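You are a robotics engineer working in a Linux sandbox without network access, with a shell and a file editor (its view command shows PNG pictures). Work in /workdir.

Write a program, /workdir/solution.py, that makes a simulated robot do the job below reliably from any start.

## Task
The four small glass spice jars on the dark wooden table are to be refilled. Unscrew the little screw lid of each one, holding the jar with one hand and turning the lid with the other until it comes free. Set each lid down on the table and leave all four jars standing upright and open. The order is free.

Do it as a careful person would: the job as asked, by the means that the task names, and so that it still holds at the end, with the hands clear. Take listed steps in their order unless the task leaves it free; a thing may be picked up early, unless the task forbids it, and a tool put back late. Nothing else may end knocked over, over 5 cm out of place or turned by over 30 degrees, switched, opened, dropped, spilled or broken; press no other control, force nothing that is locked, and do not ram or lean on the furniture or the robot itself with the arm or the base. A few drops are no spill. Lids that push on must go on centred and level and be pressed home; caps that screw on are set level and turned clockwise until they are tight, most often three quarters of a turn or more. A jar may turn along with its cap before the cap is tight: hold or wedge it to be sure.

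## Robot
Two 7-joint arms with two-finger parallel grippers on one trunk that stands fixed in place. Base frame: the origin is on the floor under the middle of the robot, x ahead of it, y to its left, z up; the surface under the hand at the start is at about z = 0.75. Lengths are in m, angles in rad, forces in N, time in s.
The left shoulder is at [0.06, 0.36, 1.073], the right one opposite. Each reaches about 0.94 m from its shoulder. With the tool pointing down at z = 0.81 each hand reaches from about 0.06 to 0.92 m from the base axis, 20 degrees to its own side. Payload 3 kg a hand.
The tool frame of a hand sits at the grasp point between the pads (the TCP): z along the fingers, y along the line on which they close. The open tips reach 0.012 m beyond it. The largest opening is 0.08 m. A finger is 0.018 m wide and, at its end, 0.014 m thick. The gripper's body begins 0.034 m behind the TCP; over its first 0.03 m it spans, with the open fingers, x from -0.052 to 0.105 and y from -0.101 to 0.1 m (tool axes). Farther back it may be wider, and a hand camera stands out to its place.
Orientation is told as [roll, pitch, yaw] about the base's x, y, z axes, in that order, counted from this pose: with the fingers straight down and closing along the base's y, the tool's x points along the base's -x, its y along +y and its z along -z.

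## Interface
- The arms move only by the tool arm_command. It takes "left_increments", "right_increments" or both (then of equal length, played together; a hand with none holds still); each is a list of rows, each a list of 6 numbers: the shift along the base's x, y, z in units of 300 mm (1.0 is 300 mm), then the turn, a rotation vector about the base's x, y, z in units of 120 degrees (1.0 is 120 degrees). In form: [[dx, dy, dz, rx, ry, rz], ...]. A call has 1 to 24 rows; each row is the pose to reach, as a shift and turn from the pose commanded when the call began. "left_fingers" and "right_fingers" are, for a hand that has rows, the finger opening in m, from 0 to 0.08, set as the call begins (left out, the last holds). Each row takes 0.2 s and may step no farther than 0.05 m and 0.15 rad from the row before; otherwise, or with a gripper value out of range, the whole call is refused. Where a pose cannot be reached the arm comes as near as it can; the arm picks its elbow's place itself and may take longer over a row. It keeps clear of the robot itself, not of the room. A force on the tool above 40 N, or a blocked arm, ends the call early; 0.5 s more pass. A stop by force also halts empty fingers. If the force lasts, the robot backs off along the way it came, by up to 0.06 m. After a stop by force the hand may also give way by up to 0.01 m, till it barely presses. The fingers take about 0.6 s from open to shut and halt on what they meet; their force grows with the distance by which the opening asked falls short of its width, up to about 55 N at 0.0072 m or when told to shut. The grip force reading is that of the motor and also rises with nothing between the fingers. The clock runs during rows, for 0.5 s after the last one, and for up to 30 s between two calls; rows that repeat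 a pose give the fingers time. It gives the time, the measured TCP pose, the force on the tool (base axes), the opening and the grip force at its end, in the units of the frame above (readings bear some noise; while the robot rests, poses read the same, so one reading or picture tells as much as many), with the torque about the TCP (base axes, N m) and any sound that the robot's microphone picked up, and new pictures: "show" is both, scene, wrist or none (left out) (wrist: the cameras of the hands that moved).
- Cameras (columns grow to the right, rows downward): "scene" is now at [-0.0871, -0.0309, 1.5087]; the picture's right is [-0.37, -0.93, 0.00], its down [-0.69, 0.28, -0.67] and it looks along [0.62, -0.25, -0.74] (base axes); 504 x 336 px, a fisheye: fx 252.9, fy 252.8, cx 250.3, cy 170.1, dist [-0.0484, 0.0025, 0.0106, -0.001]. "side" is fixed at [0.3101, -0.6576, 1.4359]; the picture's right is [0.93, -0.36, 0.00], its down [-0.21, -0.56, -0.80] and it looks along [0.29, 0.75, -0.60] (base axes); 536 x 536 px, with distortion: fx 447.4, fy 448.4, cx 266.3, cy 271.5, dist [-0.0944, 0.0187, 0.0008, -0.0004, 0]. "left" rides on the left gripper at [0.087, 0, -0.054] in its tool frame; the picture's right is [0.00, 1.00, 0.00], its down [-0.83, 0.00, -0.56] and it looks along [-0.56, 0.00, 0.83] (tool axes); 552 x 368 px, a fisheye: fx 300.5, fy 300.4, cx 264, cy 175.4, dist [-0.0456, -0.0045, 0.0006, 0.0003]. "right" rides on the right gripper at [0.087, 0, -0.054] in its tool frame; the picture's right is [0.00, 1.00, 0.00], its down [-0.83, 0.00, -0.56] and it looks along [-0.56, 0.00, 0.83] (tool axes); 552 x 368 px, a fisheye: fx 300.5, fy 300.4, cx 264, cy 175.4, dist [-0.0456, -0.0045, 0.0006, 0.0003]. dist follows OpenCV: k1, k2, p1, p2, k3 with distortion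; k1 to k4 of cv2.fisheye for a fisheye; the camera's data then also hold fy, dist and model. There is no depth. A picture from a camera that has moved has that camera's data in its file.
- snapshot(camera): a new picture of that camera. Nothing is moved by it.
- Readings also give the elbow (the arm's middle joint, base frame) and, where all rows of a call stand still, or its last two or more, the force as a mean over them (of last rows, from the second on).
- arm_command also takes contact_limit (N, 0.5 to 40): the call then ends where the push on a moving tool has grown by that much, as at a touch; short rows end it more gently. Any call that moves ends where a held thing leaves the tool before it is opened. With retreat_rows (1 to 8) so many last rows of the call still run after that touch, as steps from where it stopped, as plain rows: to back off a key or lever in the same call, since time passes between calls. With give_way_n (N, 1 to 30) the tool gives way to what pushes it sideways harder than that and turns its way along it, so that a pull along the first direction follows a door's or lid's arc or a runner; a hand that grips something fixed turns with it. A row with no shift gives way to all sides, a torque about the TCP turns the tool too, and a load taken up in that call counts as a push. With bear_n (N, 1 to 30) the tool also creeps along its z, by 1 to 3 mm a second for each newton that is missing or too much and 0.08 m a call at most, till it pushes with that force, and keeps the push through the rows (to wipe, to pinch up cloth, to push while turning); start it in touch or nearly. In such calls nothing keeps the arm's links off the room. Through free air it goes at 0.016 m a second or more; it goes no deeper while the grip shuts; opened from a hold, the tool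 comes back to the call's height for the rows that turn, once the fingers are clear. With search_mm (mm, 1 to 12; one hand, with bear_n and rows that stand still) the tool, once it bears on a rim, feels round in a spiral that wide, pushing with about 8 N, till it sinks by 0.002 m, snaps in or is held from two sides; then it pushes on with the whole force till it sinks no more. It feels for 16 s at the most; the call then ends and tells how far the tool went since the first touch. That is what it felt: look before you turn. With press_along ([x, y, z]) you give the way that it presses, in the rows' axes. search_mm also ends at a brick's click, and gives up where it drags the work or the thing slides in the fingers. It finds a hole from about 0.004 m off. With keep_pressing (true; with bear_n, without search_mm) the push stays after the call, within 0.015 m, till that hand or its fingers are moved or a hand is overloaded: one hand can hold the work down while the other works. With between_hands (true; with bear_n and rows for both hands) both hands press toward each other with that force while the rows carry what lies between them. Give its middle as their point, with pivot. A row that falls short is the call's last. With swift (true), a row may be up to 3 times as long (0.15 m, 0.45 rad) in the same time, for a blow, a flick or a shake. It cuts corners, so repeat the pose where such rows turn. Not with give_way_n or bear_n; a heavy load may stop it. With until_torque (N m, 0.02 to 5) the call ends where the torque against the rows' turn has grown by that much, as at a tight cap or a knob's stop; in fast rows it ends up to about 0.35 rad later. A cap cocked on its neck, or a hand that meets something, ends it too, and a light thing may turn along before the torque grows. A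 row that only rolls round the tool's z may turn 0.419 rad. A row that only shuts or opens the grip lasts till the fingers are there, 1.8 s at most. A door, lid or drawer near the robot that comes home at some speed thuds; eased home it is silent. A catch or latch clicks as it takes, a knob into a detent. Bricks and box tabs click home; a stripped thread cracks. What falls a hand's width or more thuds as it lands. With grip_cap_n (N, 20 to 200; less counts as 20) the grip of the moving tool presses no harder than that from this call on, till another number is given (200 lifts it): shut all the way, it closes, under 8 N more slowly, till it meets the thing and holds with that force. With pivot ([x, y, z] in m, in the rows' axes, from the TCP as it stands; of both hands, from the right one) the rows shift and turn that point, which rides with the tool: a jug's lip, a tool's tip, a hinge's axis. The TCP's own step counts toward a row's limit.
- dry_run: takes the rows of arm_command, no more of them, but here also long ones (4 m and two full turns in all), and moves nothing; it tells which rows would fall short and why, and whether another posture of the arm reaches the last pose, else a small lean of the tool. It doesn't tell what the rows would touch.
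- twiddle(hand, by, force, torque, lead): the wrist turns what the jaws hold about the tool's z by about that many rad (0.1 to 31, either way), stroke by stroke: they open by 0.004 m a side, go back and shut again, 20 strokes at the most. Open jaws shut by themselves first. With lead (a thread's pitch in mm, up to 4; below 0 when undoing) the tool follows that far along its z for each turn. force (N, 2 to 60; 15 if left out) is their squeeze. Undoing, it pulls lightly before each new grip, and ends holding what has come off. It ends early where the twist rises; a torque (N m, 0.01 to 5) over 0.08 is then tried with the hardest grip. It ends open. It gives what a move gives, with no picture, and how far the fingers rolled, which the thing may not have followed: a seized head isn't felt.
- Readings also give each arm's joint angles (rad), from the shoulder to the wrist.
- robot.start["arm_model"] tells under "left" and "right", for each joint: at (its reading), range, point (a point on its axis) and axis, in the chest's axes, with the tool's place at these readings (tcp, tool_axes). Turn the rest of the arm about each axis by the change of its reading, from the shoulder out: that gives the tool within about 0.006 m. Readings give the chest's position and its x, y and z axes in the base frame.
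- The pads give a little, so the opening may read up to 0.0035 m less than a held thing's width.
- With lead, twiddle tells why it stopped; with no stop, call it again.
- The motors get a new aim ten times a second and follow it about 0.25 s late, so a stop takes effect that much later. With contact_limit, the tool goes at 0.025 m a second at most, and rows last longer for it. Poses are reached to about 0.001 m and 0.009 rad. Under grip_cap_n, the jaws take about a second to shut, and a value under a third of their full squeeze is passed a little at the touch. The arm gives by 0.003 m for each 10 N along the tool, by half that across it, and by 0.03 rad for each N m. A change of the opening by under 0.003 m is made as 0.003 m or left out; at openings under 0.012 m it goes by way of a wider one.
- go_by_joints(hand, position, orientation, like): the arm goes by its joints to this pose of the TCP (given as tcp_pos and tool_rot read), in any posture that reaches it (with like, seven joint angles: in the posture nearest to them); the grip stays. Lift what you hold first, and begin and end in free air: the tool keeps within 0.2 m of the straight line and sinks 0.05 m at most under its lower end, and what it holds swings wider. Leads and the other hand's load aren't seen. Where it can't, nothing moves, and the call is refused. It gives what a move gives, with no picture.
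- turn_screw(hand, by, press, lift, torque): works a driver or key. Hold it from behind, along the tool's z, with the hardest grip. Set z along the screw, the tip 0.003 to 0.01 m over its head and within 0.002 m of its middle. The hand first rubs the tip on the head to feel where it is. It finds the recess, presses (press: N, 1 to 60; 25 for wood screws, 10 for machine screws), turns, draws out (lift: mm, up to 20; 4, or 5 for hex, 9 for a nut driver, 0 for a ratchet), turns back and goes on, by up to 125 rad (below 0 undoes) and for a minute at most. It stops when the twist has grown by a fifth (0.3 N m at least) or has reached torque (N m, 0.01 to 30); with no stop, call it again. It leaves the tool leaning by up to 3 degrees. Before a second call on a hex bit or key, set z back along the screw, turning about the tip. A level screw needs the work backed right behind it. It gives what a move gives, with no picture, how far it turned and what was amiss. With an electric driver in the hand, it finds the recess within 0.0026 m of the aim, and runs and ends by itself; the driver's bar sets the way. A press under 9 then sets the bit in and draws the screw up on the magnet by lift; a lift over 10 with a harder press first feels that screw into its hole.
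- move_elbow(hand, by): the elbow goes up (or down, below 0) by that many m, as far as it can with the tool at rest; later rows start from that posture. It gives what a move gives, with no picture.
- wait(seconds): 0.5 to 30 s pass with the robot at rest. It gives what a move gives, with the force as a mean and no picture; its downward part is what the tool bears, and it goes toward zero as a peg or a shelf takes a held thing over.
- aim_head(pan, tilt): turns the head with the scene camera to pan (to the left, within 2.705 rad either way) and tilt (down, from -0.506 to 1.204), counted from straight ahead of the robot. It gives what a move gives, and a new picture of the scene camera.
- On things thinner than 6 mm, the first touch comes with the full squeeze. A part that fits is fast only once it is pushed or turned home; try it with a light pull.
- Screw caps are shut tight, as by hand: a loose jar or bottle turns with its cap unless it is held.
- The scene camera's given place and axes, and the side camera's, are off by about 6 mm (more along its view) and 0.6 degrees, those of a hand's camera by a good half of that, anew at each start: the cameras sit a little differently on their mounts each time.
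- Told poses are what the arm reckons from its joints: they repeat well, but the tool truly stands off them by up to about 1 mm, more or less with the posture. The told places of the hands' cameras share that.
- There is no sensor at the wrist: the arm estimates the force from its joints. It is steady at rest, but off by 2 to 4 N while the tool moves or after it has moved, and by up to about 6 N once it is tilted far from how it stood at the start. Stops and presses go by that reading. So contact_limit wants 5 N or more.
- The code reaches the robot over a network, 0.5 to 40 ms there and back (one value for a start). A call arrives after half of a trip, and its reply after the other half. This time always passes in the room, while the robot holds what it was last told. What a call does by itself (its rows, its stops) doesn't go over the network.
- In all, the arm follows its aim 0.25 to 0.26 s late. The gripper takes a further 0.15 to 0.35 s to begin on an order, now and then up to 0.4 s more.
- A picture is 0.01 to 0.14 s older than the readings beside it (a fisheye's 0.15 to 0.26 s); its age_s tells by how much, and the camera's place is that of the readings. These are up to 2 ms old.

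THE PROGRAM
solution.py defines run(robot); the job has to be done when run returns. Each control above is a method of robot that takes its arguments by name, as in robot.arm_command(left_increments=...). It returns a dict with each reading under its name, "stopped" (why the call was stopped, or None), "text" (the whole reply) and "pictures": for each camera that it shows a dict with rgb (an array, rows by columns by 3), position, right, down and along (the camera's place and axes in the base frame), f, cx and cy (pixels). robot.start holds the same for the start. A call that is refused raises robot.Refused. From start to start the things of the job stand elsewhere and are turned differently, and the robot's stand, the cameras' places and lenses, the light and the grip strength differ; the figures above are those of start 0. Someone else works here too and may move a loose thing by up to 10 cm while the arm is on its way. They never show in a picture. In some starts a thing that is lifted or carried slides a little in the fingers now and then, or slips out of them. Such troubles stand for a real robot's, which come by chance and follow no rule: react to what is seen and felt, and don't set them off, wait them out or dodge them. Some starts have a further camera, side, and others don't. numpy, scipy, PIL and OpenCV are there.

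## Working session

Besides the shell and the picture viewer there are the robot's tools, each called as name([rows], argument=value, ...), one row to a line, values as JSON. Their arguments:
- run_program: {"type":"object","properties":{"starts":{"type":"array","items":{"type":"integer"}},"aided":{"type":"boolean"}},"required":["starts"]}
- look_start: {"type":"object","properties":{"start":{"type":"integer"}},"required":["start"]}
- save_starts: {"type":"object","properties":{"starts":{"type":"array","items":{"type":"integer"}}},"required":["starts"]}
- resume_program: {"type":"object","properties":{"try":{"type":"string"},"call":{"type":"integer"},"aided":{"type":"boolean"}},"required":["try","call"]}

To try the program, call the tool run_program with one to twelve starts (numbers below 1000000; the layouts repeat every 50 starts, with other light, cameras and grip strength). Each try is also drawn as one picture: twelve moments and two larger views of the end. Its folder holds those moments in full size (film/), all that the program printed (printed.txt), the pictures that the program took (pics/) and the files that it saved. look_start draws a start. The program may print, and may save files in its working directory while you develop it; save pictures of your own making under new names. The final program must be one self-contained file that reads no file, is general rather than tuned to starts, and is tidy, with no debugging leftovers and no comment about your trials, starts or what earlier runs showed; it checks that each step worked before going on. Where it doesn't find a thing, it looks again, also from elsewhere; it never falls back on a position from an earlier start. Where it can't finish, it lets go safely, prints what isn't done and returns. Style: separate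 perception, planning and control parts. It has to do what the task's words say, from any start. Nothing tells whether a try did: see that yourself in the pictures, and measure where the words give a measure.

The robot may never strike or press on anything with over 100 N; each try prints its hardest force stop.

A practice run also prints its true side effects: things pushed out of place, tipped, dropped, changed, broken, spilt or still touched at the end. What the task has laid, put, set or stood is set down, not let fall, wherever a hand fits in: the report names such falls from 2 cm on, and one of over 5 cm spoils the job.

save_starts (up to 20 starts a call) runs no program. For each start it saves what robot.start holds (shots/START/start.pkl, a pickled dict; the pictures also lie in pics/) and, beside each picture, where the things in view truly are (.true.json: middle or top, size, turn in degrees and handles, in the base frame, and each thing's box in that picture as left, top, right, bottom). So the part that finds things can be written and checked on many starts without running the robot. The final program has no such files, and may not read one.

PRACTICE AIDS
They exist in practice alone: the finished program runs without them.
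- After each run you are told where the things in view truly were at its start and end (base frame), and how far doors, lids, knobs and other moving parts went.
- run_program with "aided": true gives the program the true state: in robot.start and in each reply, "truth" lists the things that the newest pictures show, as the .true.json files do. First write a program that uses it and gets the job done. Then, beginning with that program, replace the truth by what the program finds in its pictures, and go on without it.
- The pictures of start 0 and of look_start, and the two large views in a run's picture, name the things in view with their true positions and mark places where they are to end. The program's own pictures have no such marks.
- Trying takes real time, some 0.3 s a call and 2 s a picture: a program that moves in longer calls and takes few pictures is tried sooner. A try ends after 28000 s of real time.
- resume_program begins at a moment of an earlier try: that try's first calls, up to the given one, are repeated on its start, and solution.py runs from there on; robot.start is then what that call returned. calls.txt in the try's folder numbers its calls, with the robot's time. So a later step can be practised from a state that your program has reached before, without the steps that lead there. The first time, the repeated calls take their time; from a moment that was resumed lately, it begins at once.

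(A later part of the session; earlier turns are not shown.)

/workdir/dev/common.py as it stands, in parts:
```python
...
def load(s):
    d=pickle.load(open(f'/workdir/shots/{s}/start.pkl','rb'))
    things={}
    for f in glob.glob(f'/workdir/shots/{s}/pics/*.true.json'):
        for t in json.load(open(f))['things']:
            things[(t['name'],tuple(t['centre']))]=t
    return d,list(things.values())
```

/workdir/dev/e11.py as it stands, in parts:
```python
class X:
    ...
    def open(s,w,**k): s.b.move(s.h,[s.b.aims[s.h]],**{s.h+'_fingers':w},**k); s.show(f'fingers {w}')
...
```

```bash
cd /workdir/runs && grep -n -E "^(TRANSFER|OPEN_JAR|SURVEY|Look|FOOT|ENDF)" 065_start745/trace.txt | sed 's/P\[\[[^]]*\]\]//' | cut -c1-200
```

```text
4:SURVEY t=6  S[0.67, -0.192]3:1.45 S[0.69, -0.119]2:1.30 S[0.412, 0.166]3:1.22 S[0.8, 0.017]3:0.89
12:SURVEY t=22  S[0.669, -0.195]3:1.44 S[0.688, -0.122]3:1.67 S[0.411, 0.162]3:1.30 S[0.799, 0.014]3:1.07
20:SURVEY t=39  S[0.671, -0.195]3:1.62 S[0.69, -0.122]3:1.56 S[0.411, 0.161]3:1.33 S[0.801, 0.015]3:1.00
21:TRANSFER left shut jar lift 0.007 [0.801, 0.015] -> [0.6, 0.0] z-axis [0.34, 0.0, -0.94]
34:ENDFOOT [0.0, 0.0, 0.0] dz 0.0
41:SURVEY t=74  S[0.671, -0.195]3:1.60 S[0.69, -0.122]3:1.89 S[0.411, 0.162]3:1.30 S[0.6, -0.0]3:1.66
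42:TRANSFER right shut jar lift 0.007 [0.69, -0.122] -> [0.6, -0.12] z-axis [0.0, 0.0, -1.0]
52:ENDFOOT [0.0, 0.0, 0.0] dz 0.0
59:SURVEY t=108  S[0.672, -0.195]3:1.53 S[0.6, -0.121]3:1.62 S[0.411, 0.161]3:1.28 S[0.6, -0.0]3:1.59
60:OPEN_JAR [0.672, -0.195] holder right 120.0
118:SURVEY t=204  O[0.671, -0.196]3:1.17 S[0.6, -0.121]3:1.66 S[0.411, 0.162]3:1.22 S[0.6, 0.0]3:1.63 L[0.538, -0.08]3:1.76
119:OPEN_JAR [0.411, 0.162] holder right 70.0
176:SURVEY t=302  O[0.672, -0.195]3:1.18 S[0.6, -0.121]3:1.69 O[0.41, 0.161]3:0.97 S[0.599, -0.0]3:1.63 L[0.537, -0.08]3:1.84 L[0.62, 0.181]3:0.90
177:OPEN_JAR [0.6, -0.121] holder right 40.0
231:Looking again, because the lid slid out of the left hand.
235:SURVEY t=400  O[0.672, -0.194]5:1.21 S[0.599, -0.122]5:1.79 O[0.411, 0.159]5:1.01 S[0.6, 0.001]5:1.68 L[0.538, -0.079]5:1.77 L[0.62, 0.18]3:0.86
236:OPEN_JAR [0.599, -0.122] holder left 10.0
272:Looking again, because the right hand did not arrive: stopped in row 3 (right hand): the held thing left the tool; the commanded pose is now the measured one.
273:SURVEY t=467  O[0.671, -0.195]3:1.20 S[0.582, -0.135]3:1.81 O[0.409, 0.161]3:1.07 S[0.6, -0.0]3:1.63 L[0.538, -0.08]3:1.79 L[0.62, 0.18]3:1.05
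274:OPEN_JAR [0.582, -0.135] holder right 50.0
300:Looking again, because the left hand did not arrive: stopped in row 11 (left hand): the held thing left the tool; the commanded pose is now the measured one.
301:SURVEY t=518  O[0.672, -0.194]3:1.20 S[0.582, -0.135]3:1.71 O[0.409, 0.161]3:1.06 S[0.6, 0.0]3:1.63 L[0.538, -0.08]3:1.71 L[0.62, 0.181]2:0.49
302:OPEN_JAR [0.582, -0.135] holder right 40.0
330:Looking again, because the left hand did not arrive: it fell short.
331:SURVEY t=574  O[0.671, -0.194]3:1.20 S[0.582, -0.135]3:1.86 O[0.409, 0.159]3:1.04 S[0.6, -0.0]3:1.61 L[0.537, -0.08]3:1.79 L[0.62, 0.181]2:0.67
332:TRANSFER right shut jar lift 0.007 [0.582, -0.135] -> [0.48, -0.16] z-axis [0.0, 0.0, -1.0]
341:ENDFOOT [0.0, 0.0, 0.0] dz -0.3
349:SURVEY t=610  O[0.672, -0.194]3:1.20 S[0.48, -0.16]3:1.54 O[0.409, 0.161]3:1.01 S[0.6, -0.0]3:1.66 L[0.537, -0.08]3:1.61 L[0.62, 0.181]2:0.66
350:OPEN_JAR [0.6, -0.0] holder left -70.0
408:SURVEY t=709  O[0.671, -0.194]3:1.21 S[0.48, -0.16]3:1.45 O[0.41, 0.161]3:0.97 O[0.599, -0.001]3:1.04 L[0.538, -0.08]3:1.58 L[0.62, 0.18]3:1.11 L[0.538, -0.24]3:1.46
409:OPEN_JAR [0.48, -0.16] holder right 60.0
445:Looking again, because the left hand did not arrive: it fell short.
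446:SURVEY t=777  O[0.672, -0.194]3:1.20 S[0.48, -0.16]3:1.46 O[0.41, 0.161]3:0.98 O[0.599, 0.0]3:1.02 L[0.538, -0.08]3:1.47 L[0.62, 0.18]3:0.91 L[0.537, -0.24]3:1.42
447:OPEN_JAR [0.48, -0.16] holder left -20.0
481:Looking again, because the right hand did not arrive: stopped in row 1 (right hand): the held thing left the tool; the commanded pose is now the measured one.
482:SURVEY t=847  O[0.672, -0.194]3:1.20 S[0.461, -0.166]3:1.56 O[0.41, 0.161]3:0.98 O[0.599, 0.0]3:1.04 L[0.538, -0.08]3:1.81 L[0.62, 0.181]2:0.47 L[0.538, -0.24]3:1.57
483:OPEN_JAR [0.461, -0.166] holder right 90.0
512:Looking again, because the left hand did not arrive: it fell short.
519:SURVEY t=926  O[0.672, -0.194]7:1.39 S[0.461, -0.166]0:0.00 O[0.41, 0.159]5:1.06 O[0.599, 0.0]7:1.10 L[0.538, -0.079]7:1.98 L[0.62, 0.181]5:0.99 L[0.538, -0.239]7:2.07
520:TRANSFER right open jar lift 0.007 [0.599, 0.0] -> [0.794, 0.015] z-axis [0.34, 0.0, -0.94]
533:ENDFOOT [0.0, 0.0, 0.0] dz -0.1
546:SURVEY t=985  O[0.672, -0.194]7:1.42 S[0.461, -0.166]0:0.00 O[0.41, 0.159]5:1.13 O[0.792, 0.014]5:1.14 L[0.538, -0.079]7:1.93 L[0.621, 0.181]6:1.34 L[0.538, -0.239]7:2.16
```

```bash
cd /workdir/runs && f(){ sed -n "$2p" $1/trace.txt | sed 's/stopped in row \([0-9]*\) ([a-z ]*): the /STOP\1 /; s/ on the tool changed.*//; s/; the commanded.*//; s/  */ /g; s/, /,/g' | cut -c1-170; }; f 065_start722 43,72; echo; f 065_start745 215,300
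```

```text
TRANSFER left shut jar lift 0.007 [0.744,0.028] -> [0.64,0.0] z-axis [0.0,0.0,-1.0]
 t=90.6 transfer go_ l p=[0.7447,0.0277,1.0] F=[-0.5,-0.2,1.4] Tz=-0.07 w=0.0556 oF=[-1.2,1.8,-0.4] ow=0.0801 
 t=91.7 transfer arm l p=[0.7446,0.0277,0.9567] F=[-0.7,0.3,0.8] Tz=0.04 w=0.0556 oF=[-1.1,1.6,-0.5] ow=0.0801 
SIGHT left shut jar [0.7428,0.0272] d=[-1.6,-0.6] q=0.60
 t=97.7 transfer arm l p=[0.743,0.0275,0.8468] F=[0.7,0.7,1.4] Tz=-0.01 w=0.0556 oF=[-1.1,1.8,-0.6] ow=0.0801 
 t=99.7 transfer arm l p=[0.7431,0.0276,0.8468] F=[0.7,0.9,1.3] Tz=-0.02 w=0.0388 oF=[-1.2,1.5,-0.7] ow=0.0801 
 t=100.6 carry arm l p=[0.7432,0.0274,0.8539] F=[-0.3,-1.0,-1.7] Tz=-0.13 w=0.0388 oF=[-1.0,1.6,-0.5] ow=0.0801 
 t=103.5 carry arm l p=[0.6405,-0.0,0.8545] F=[-0.4,-0.1,-0.9] Tz=-0.04 w=0.0388 oF=[-0.8,2.3,-0.1] ow=0.0801 
 t=104.5 carry arm l p=[0.6405,-0.0001,0.8535] F=[-1.0,0.3,0.6] Tz=-0.05 w=0.0388 oF=[-0.9,2.4,-0.3] ow=0.0801 STOP2 force
FOOT [-3.0,-18.0,0.0]
 t=107.7 stand_up arm l p=[0.6401,-0.0002,0.8576] F=[-1.7,-0.1,-0.7] Tz=-0.05 w=0.0388 oF=[-1.1,2.4,0.2] ow=0.0801 
 t=109.4 stand_up arm l p=[0.6402,-0.0003,0.8531] F=[-0.4,0.0,0.8] Tz=-0.04 w=0.0388 oF=[-0.9,2.1,0.5] ow=0.0801 STOP6 force
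FOOT [-3.0,-18.0,0.0]
 t=113.0 stand_up arm l p=[0.6396,-0.0,0.8568] F=[0.2,0.8,-0.2] Tz=-0.14 w=0.0388 oF=[-0.8,2.1,0.6] ow=0.0801 
 t=114.6 stand_up arm l p=[0.6397,-0.0004,0.8523] F=[-1.2,-0.6,0.9] Tz=-0.05 w=0.0388 oF=[-1.0,2.0,0.8] ow=0.0801 STOP6 force
FOOT [-3.0,-18.0,0.0]
 t=118.2 stand_up arm l p=[0.64,-0.0004,0.8569] F=[0.3,-0.7,-1.4] Tz=-0.11 w=0.0388 oF=[-1.1,2.5,1.2] ow=0.0801 
 t=119.8 stand_up arm l p=[0.6397,0.0002,0.8507] F=[0.2,-0.2,1.3] Tz=-0.07 w=0.0388 oF=[-0.9,2.6,1.3] ow=0.0801 STOP5 force
FOOT [-3.0,-15.0,0.0]
 t=123.0 stand_up arm l p=[0.6403,-0.0002,0.8545] F=[-0.9,-0.4,-0.9] Tz=-0.03 w=0.0388 oF=[-1.0,2.9,1.5] ow=0.0801 
 t=124.8 stand_up arm l p=[0.6398,-0.0006,0.8477] F=[-0.7,-1.1,1.6] Tz=-0.02 w=0.0388 oF=[-1.2,2.4,1.9] ow=0.0801 STOP6 force
ENDFOOT [-3.0,-12.0,0.0] dz 0.7
 t=126.0 transfer arm l p=[0.6397,0.0005,0.8477] F=[-0.2,-0.9,0.5] Tz=0.0 w=0.0449 oF=[-1.3,2.5,1.9] ow=0.0801 
 t=126.9 transfer arm l p=[0.6396,0.0004,0.8477] F=[-0.3,-0.9,0.5] Tz=-0.01 w=0.0508 oF=[-1.4,2.4,2.0] ow=0.0801 
SHIFT False (268,299) 0 0.998 0.998 alt 0.946
 t=128.1 transfer arm l p=[0.6396,0.0004,0.8477] F=[-0.4,-1.0,0.5] Tz=0.0 w=0.0558 oF=[-1.1,2.7,2.0] ow=0.0801 
 t=130.2 transfer arm l p=[0.6399,0.0001,0.9994] F=[0.9,0.4,-0.1] Tz=-0.07 w=0.0558 oF=[-1.7,2.6,0.8] ow=0.0801 
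 t=132.8 rest go_ l p=[0.3998,0.3299,1.2299] F=[0.0,0.4,0.4] Tz=0.0 w=0.0558 oF=[-0.2,1.1,0.3] ow=0.0801 
 t=137.2 survey arm l p=[0.4199,0.1201,1.0997] F=[-0.5,1.1,1.2] Tz=-0.02 w=0.0558 oF=[-0.4,1.4,0.6] ow=0.0801 
 t=142.3 survey arm l p=[0.5797,0.2498,1.12] F=[-2.0,0.0,1.0] Tz=-0.08 w=0.0558 oF=[-0.9,0.3,0.1] ow=0.0801 

 t=366.8 lid_lifts arm l p=[0.5993,-0.1218,0.8557] F=[0.5,-1.9,0.1] Tz=-0.05 w=0.0391 oF=[2.7,3.0,-1.1] ow=0.0412 
 t=367.7 lid_lifts arm l p=[0.5996,-0.1218,0.8587] F=[2.4,-0.1,-0.1] Tz=-0.14 w=0.0391 oF=[3.1,2.7,-1.1] ow=0.0412 
LID_LIFTS True
 t=369.2 lay_lid_down arm l p=[0.6005,-0.1219,0.8862] F=[-0.5,-0.1,2.3] Tz=-0.1 w=0.0291 oF=[3.4,3.4,-1.1] ow=0.0412 STOP4 held thing left the tool
 t=370.5 open_jar arm l p=[0.6005,-0.1218,0.8863] F=[-0.5,-0.1,2.1] Tz=-0.11 w=0.0353 oF=[3.0,3.5,-1.0] ow=0.0412 
 t=371.7 open_jar arm l p=[0.6005,-0.1218,0.8863] F=[-0.4,-0.2,2.1] Tz=-0.09 w=0.0415 oF=[2.9,3.4,-0.9] ow=0.0412 
SHIFT False (268,295) 0 1.0 1.0 alt 0.852
 t=372.9 open_jar arm l p=[0.6005,-0.1218,0.8863] F=[-0.3,-0.1,2.1] Tz=-0.09 w=0.0564 oF=[3.1,3.4,-1.0] ow=0.0412 
 t=374.6 open_jar arm l p=[0.6007,-0.1214,1.0003] F=[0.7,-0.7,-0.1] Tz=-0.12 w=0.0564 oF=[3.4,3.5,-0.9] ow=0.0412 
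 t=377.3 rest go_ l p=[0.3994,0.3298,1.23] F=[-0.1,-1.3,0.9] Tz=0.01 w=0.0564 oF=[2.9,2.9,-1.5] ow=0.0412 
 t=378.4 open_jar arm r p=[0.5982,-0.1227,0.813] F=[3.2,3.2,-1.5] Tz=0.17 w=0.0474 oF=[0.1,-1.4,0.3] ow=0.0564 
 t=379.4 open_jar arm r p=[0.5982,-0.1227,0.813] F=[3.1,3.1,-1.6] Tz=0.18 w=0.0533 oF=[0.2,-1.5,0.1] ow=0.0564 
SHIFT False (278,300) 0 0.999 0.999 alt 0.974
 t=380.5 open_jar arm r p=[0.5982,-0.1227,0.8131] F=[3.3,3.2,-1.6] Tz=0.18 w=0.0704 oF=[0.1,-1.6,0.2] ow=0.0564 
 t=383.2 open_jar arm r p=[0.5979,-0.1227,1.0002] F=[3.2,1.9,-0.1] Tz=0.25 w=0.0704 oF=[0.9,1.4,0.6] ow=0.0564 
 t=387.5 rest go_ r p=[0.3998,-0.3301,1.2302] F=[1.2,1.4,-1.1] Tz=0.09 w=0.0704 oF=[-0.4,0.2,0.4] ow=0.0564 
Looking again,because the lid slid out of the left hand.
 t=391.8 survey arm l p=[0.4201,0.1199,1.0999] F=[0.7,0.4,1.1] Tz=-0.27 w=0.0564 oF=[0.5,1.1,-0.6] ow=0.0704 
 t=397.0 survey arm l p=[0.5799,0.2503,1.1203] F=[1.5,-0.4,0.6] Tz=-0.03 w=0.0564 oF=[-0.5,-0.3,0.3] ow=0.0704 
 t=400.4 rest go_ l p=[0.4,0.3303,1.2299] F=[-0.5,-1.1,1.5] Tz=-0.05 w=0.0564 oF=[-0.2,0.5,-0.1] ow=0.0704 
SURVEY t=400 P[[0.53,0.45,0.11]] O[0.672,-0.194]5:1.21 S[0.599,-0.122]5:1.79 O[0.411,0.159]5:1.01 S[0.6,0.001]5:1.68 L[0.538,-0.079]5:1.77 L[0.62,0.18]3:0.86
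OPEN_JAR [0.599,-0.122] holder left 10.0
 t=403.8 open_jar arm l p=[0.4002,0.3303,1.2299] F=[-0.5,-1.1,1.7] Tz=-0.07 w=0.0704 oF=[0.0,0.7,0.0] ow=0.0704 
 t=407.0 open_jar go_ l p=[0.5647,-0.1284,1.0002] F=[-1.0,-0.3,-0.3] Tz=0.03 w=0.0704 oF=[1.8,0.8,-0.7] ow=0.0704 
 t=408.1 hold_jar arm l p=[0.5653,-0.1282,0.9279] F=[-1.3,0.5,-0.8] Tz=-0.16 w=0.0704 oF=[1.5,0.5,-0.5] ow=0.0704 
 t=414.3 hold_jar arm l p=[0.5648,-0.1282,0.8135] F=[0.0,-0.3,1.3] Tz=0.04 w=0.0704 oF=[1.5,0.5,-0.6] ow=0.0704 
 t=417.2 hold_jar arm l p=[0.5979,-0.1225,0.8129] F=[-2.1,1.1,-0.2] Tz=-0.23 w=0.0704 oF=[1.5,0.4,-0.3] ow=0.0704 
 t=419.0 hold_jar arm l p=[0.5977,-0.1227,0.8129] F=[-2.0,1.7,-0.3] Tz=-0.26 w=0.0412 oF=[1.5,0.4,-0.3] ow=0.0704 
 t=420.2 open_jar arm r p=[0.4,-0.3299,1.23] F=[1.5,0.5,-0.5] Tz=0.17 w=0.0564 oF=[-1.9,1.5,-0.4] ow=0.0412 
 t=423.4 open_jar go_ r p=[0.6391,-0.1146,1.0002] F=[0.9,-1.3,-1.2] Tz=0.11 w=0.0564 oF=[-3.0,2.5,-0.2] ow=0.0412 
 t=425.1 unscrew arm r p=[0.6143,-0.1188,0.8992] F=[0.3,1.8,-0.4] Tz=0.18 w=0.0564 oF=[-2.7,2.1,-0.5] ow=0.0412 
 t=427.7 unscrew arm r p=[0.5994,-0.122,0.8501] F=[1.1,-0.1,-1.8] Tz=0.13 w=0.0564 oF=[-2.8,2.6,-0.2] ow=0.0412 
 t=429.4 unscrew arm r p=[0.5994,-0.1225,0.8501] F=[1.3,-0.6,-0.8] Tz=0.11 w=0.0391 oF=[-2.2,1.3,0.1] ow=0.0412 
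 t=430.5 lid_lifts arm r p=[0.5996,-0.1224,0.8523] F=[2.6,-2.0,-7.2] Tz=0.1 w=0.0391 oF=[-2.5,0.5,3.0] ow=0.0412 
 t=431.2 lid_lifts arm r p=[0.5994,-0.1218,0.8501] F=[1.7,-2.7,-1.6] Tz=0.23 w=0.0391 oF=[-2.3,1.6,0.2] ow=0.0412 
LID_LIFTS False
 t=434.0 unscrew arm r p=[0.6006,-0.1173,0.8519] F=[4.6,11.6,-4.2] Tz=-0.54 w=0.0375 oF=[-6.8,-12.1,1.0] ow=0.0422 
 t=435.1 lid_lifts arm r p=[0.6007,-0.1174,0.8543] F=[7.0,11.2,-9.8] Tz=-0.33 w=0.0372 oF=[-7.8,-11.2,6.6] ow=0.0422 
 t=435.8 lid_lifts arm r p=[0.6004,-0.117,0.8521] F=[5.0,11.1,-2.9] Tz=-0.38 w=0.0372 oF=[-6.4,-12.9,0.9] ow=0.0422 
LID_LIFTS False
 t=438.0 unscrew arm r p=[0.6012,-0.1142,0.8514] F=[0.6,1.8,-1.2] Tz=0.02 w=0.0564 oF=[-2.4,-0.1,1.3] ow=0.0422 
 t=440.8 unscrew arm r p=[0.5997,-0.1216,0.8501] F=[1.5,1.0,-0.8] Tz=0.35 w=0.0564 oF=[-2.3,0.1,1.4] ow=0.0422 
 t=442.4 unscrew arm r p=[0.5995,-0.1227,0.85] F=[2.0,-1.2,-2.9] Tz=0.23 w=0.0387 oF=[-1.2,3.5,1.5] ow=0.0422 
 t=445.1 unscrew arm r p=[0.6011,-0.1157,0.8521] F=[10.8,12.8,-6.6] Tz=-0.46 w=0.0357 oF=[-11.6,-11.9,2.9] ow=0.0422 
 t=446.5 lid_lifts arm r p=[0.6029,-0.1128,0.8596] F=[0.1,2.7,-0.4] Tz=0.05 w=0.0 oF=[-1.7,-0.8,0.2] ow=0.0422 STOP3 held thing left the tool
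 t=447.8 open_jar arm r p=[0.6029,-0.1132,0.8595] F=[1.8,0.8,-1.4] Tz=0.19 w=0.0555 oF=[-1.2,-0.4,-0.6] ow=0.0422 
 t=449.9 open_jar arm r p=[0.6029,-0.1133,1.0] F=[2.1,2.0,-2.2] Tz=0.02 w=0.0555 oF=[-1.0,-0.8,-0.2] ow=0.0422 
 t=454.7 rest go_ r p=[0.3996,-0.3302,1.2299] F=[1.1,0.9,-0.6] Tz=0.11 w=0.0555 oF=[-0.2,0.5,-1.7] ow=0.0422 
 t=456.0 open_jar arm l p=[0.585,-0.1348,0.8131] F=[-0.2,-0.3,-0.9] Tz=0.01 w=0.0484 oF=[1.2,1.0,-0.7] ow=0.0555 
 t=457.1 open_jar arm l p=[0.585,-0.1348,0.8131] F=[-0.4,-0.1,-0.7] Tz=0.0 w=0.0542 oF=[1.2,1.0,-0.6] ow=0.0555 
SHIFT True (268,296) -5 0.987 0.777 alt 0.987
 t=458.1 open_jar arm l p=[0.585,-0.1348,0.8131] F=[-0.5,-0.3,-0.9] Tz=0.0 w=0.0605 oF=[1.1,1.0,-0.6] ow=0.0555 
SHIFT False (268,296) 2 0.993 0.988 alt 0.981
 t=459.3 open_jar arm l p=[0.585,-0.1348,0.8131] F=[-0.2,-0.2,-0.7] Tz=0.0 w=0.0704 oF=[1.1,1.1,-0.7] ow=0.0555 
 t=461.8 open_jar arm l p=[0.585,-0.1348,0.9996] F=[-1.8,0.5,-1.9] Tz=-0.03 w=0.0704 oF=[1.2,1.0,-0.8] ow=0.0555 
 t=462.5 open_jar arm l p=[0.5974,-0.1225,1.0005] F=[-1.4,-0.5,-1.1] Tz=-0.1 w=0.0704 oF=[1.3,0.6,-0.3] ow=0.0555 
 t=465.8 rest go_ l p=[0.3999,0.3301,1.2305] F=[1.0,-0.8,0.6] Tz=-0.05 w=0.0704 oF=[-0.1,1.9,0.6] ow=0.0555 
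Looking again,because the right hand did not arrive: STOP3 held thing left the tool
SURVEY t=467 P[[0.53,0.45,0.11]] O[0.671,-0.195]3:1.20 S[0.582,-0.135]3:1.81 O[0.409,0.161]3:1.07 S[0.6,-0.0]3:1.63 L[0.538,-0.08]3:1.79 L[0.62,0.18]3:1.05
OPEN_JAR [0.582,-0.135] holder right 50.0
 t=469.6 open_jar arm r p=[0.3997,-0.3302,1.2299] F=[0.1,2.0,0.4] Tz=0.17 w=0.0694 oF=[0.6,-0.9,0.7] ow=0.0704 
 t=473.3 open_jar go_ r p=[0.5602,-0.1621,0.9996] F=[3.3,2.7,1.8] Tz=0.19 w=0.0694 oF=[1.2,-0.3,1.4] ow=0.0704 
 t=474.4 hold_jar arm r p=[0.5591,-0.1613,0.9278] F=[3.3,3.8,0.2] Tz=0.12 w=0.0694 oF=[-0.3,-0.4,0.9] ow=0.0704 
 t=480.6 hold_jar arm r p=[0.5599,-0.1616,0.8128] F=[3.6,3.4,0.2] Tz=0.13 w=0.0694 oF=[-0.5,-1.3,-0.6] ow=0.0704 
 t=483.5 hold_jar arm r p=[0.5817,-0.1369,0.8126] F=[2.8,4.0,0.0] Tz=0.19 w=0.0694 oF=[0.7,-0.7,-0.6] ow=0.0704 
 t=485.3 hold_jar arm r p=[0.5812,-0.1364,0.8128] F=[3.8,4.1,-0.7] Tz=0.28 w=0.0418 oF=[0.0,0.3,-0.7] ow=0.0704 
 t=486.2 open_jar arm l p=[0.4001,0.3298,1.23] F=[0.2,0.3,-0.7] Tz=-0.05 w=0.0564 oF=[3.9,4.0,-0.7] ow=0.0418 
 t=489.6 open_jar go_ l p=[0.6082,-0.1054,0.9997] F=[-1.0,-0.5,2.3] Tz=-0.11 w=0.0564 oF=[1.7,3.6,0.0] ow=0.0418 
 t=491.4 unscrew arm l p=[0.5921,-0.1232,0.8999] F=[0.0,-0.1,1.5] Tz=-0.04 w=0.0564 oF=[1.9,3.8,-0.1] ow=0.0418 
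 t=494.0 unscrew arm l p=[0.5829,-0.1351,0.8497] F=[0.2,-1.3,0.3] Tz=-0.02 w=0.0564 oF=[1.9,3.8,0.0] ow=0.0418 
 t=495.3 unscrew arm l p=[0.5827,-0.1342,0.8497] F=[0.0,1.7,3.0] Tz=-0.18 w=0.0387 oF=[5.0,0.9,1.7] ow=0.0418 
 t=496.5 lid_lifts arm l p=[0.5824,-0.1336,0.8512] F=[1.0,1.0,-5.6] Tz=-0.33 w=0.0387 oF=[3.0,1.5,6.4] ow=0.0415 
 t=497.2 lid_lifts arm l p=[0.5822,-0.1342,0.8496] F=[0.0,2.2,2.1] Tz=0.18 w=0.0387 oF=[2.4,1.9,1.1] ow=0.0418 
LID_LIFTS False
 t=500.4 unscrew arm l p=[0.5846,-0.1222,0.8469] F=[0.3,0.2,-0.4] Tz=-0.07 w=0.0 oF=[3.2,3.2,0.1] ow=0.0422 STOP11 held thing left the tool
 t=501.8 open_jar arm l p=[0.5841,-0.1225,0.8473] F=[1.1,0.9,-0.2] Tz=-0.09 w=0.0564 oF=[2.8,3.8,1.9] ow=0.0422 
 t=503.9 open_jar arm l p=[0.5831,-0.1221,1.0002] F=[1.1,0.1,-0.5] Tz=-0.08 w=0.0564 oF=[3.2,3.3,1.9] ow=0.0422 
 t=506.5 rest go_ l p=[0.3998,0.3303,1.2305] F=[-0.6,0.1,1.4] Tz=-0.02 w=0.0564 oF=[2.5,2.5,1.1] ow=0.0422 
 t=508.1 open_jar arm r p=[0.5851,-0.1519,0.8134] F=[2.8,2.8,0.2] Tz=0.33 w=0.048 oF=[-0.2,-0.6,1.1] ow=0.0564 
 t=509.1 open_jar arm r p=[0.5851,-0.1519,0.8134] F=[2.7,2.8,0.0] Tz=0.32 w=0.0542 oF=[0.0,-0.5,1.1] ow=0.0564 
SHIFT False (277,299) 1 0.981 0.855 alt 0.953
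 t=510.3 open_jar arm r p=[0.5851,-0.1519,0.8134] F=[2.8,2.7,0.0] Tz=0.33 w=0.0701 oF=[0.0,-0.6,0.8] ow=0.0564 
 t=512.8 open_jar arm r p=[0.585,-0.1522,0.9998] F=[3.1,3.3,-1.2] Tz=0.34 w=0.0701 oF=[2.7,-0.2,-0.2] ow=0.0564 
 t=513.5 open_jar arm r p=[0.5814,-0.1371,1.0004] F=[2.7,1.9,0.2] Tz=0.29 w=0.0701 oF=[2.4,-1.1,1.2] ow=0.0564 
 t=517.4 rest go_ r p=[0.4001,-0.3302,1.23] F=[1.1,1.2,-1.1] Tz=0.08 w=0.0701 oF=[0.1,0.7,2.0] ow=0.0564 
Looking again,because the left hand did not arrive: STOP11 held thing left the tool
```

```bash
cd /workdir/dev && cat > lg.py <<'E'
import sys,pickle,numpy as np
from PIL import Image, ImageDraw
L=pickle.load(open(f'/workdir/runs/{sys.argv[1]}/log.pkl','rb')); t0,t1=map(float,sys.argv[2:4])
ims=[];last=None
for e in L:
    (c,p),=list(e['pictures'].items())[:1]
    t=e['state']['time']
    if t0<=t<=t1 and c!='scene' and e['tag']!='survey' and (last is None or t-last>0.3):
        last=t
        im=Image.fromarray(p['rgb']).crop((130,0,400,368)); ImageDraw.Draw(im).text((3,3),f"{t:.0f} {e['tag']} {c} w={e['state'][c+'_gripper_width']}",fill='yellow'); ims.append(im)
ims=ims[:12]
W=Image.new('RGB',(270*6,368*((len(ims)+5)//6)))
for i,im in enumerate(ims): W.paste(im,(270*(i%6),368*(i//6)))
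W.save('/workdir/dev/t.png')
E
python3 lg.py 065_start722 88 135
```

```text
(no output)
```

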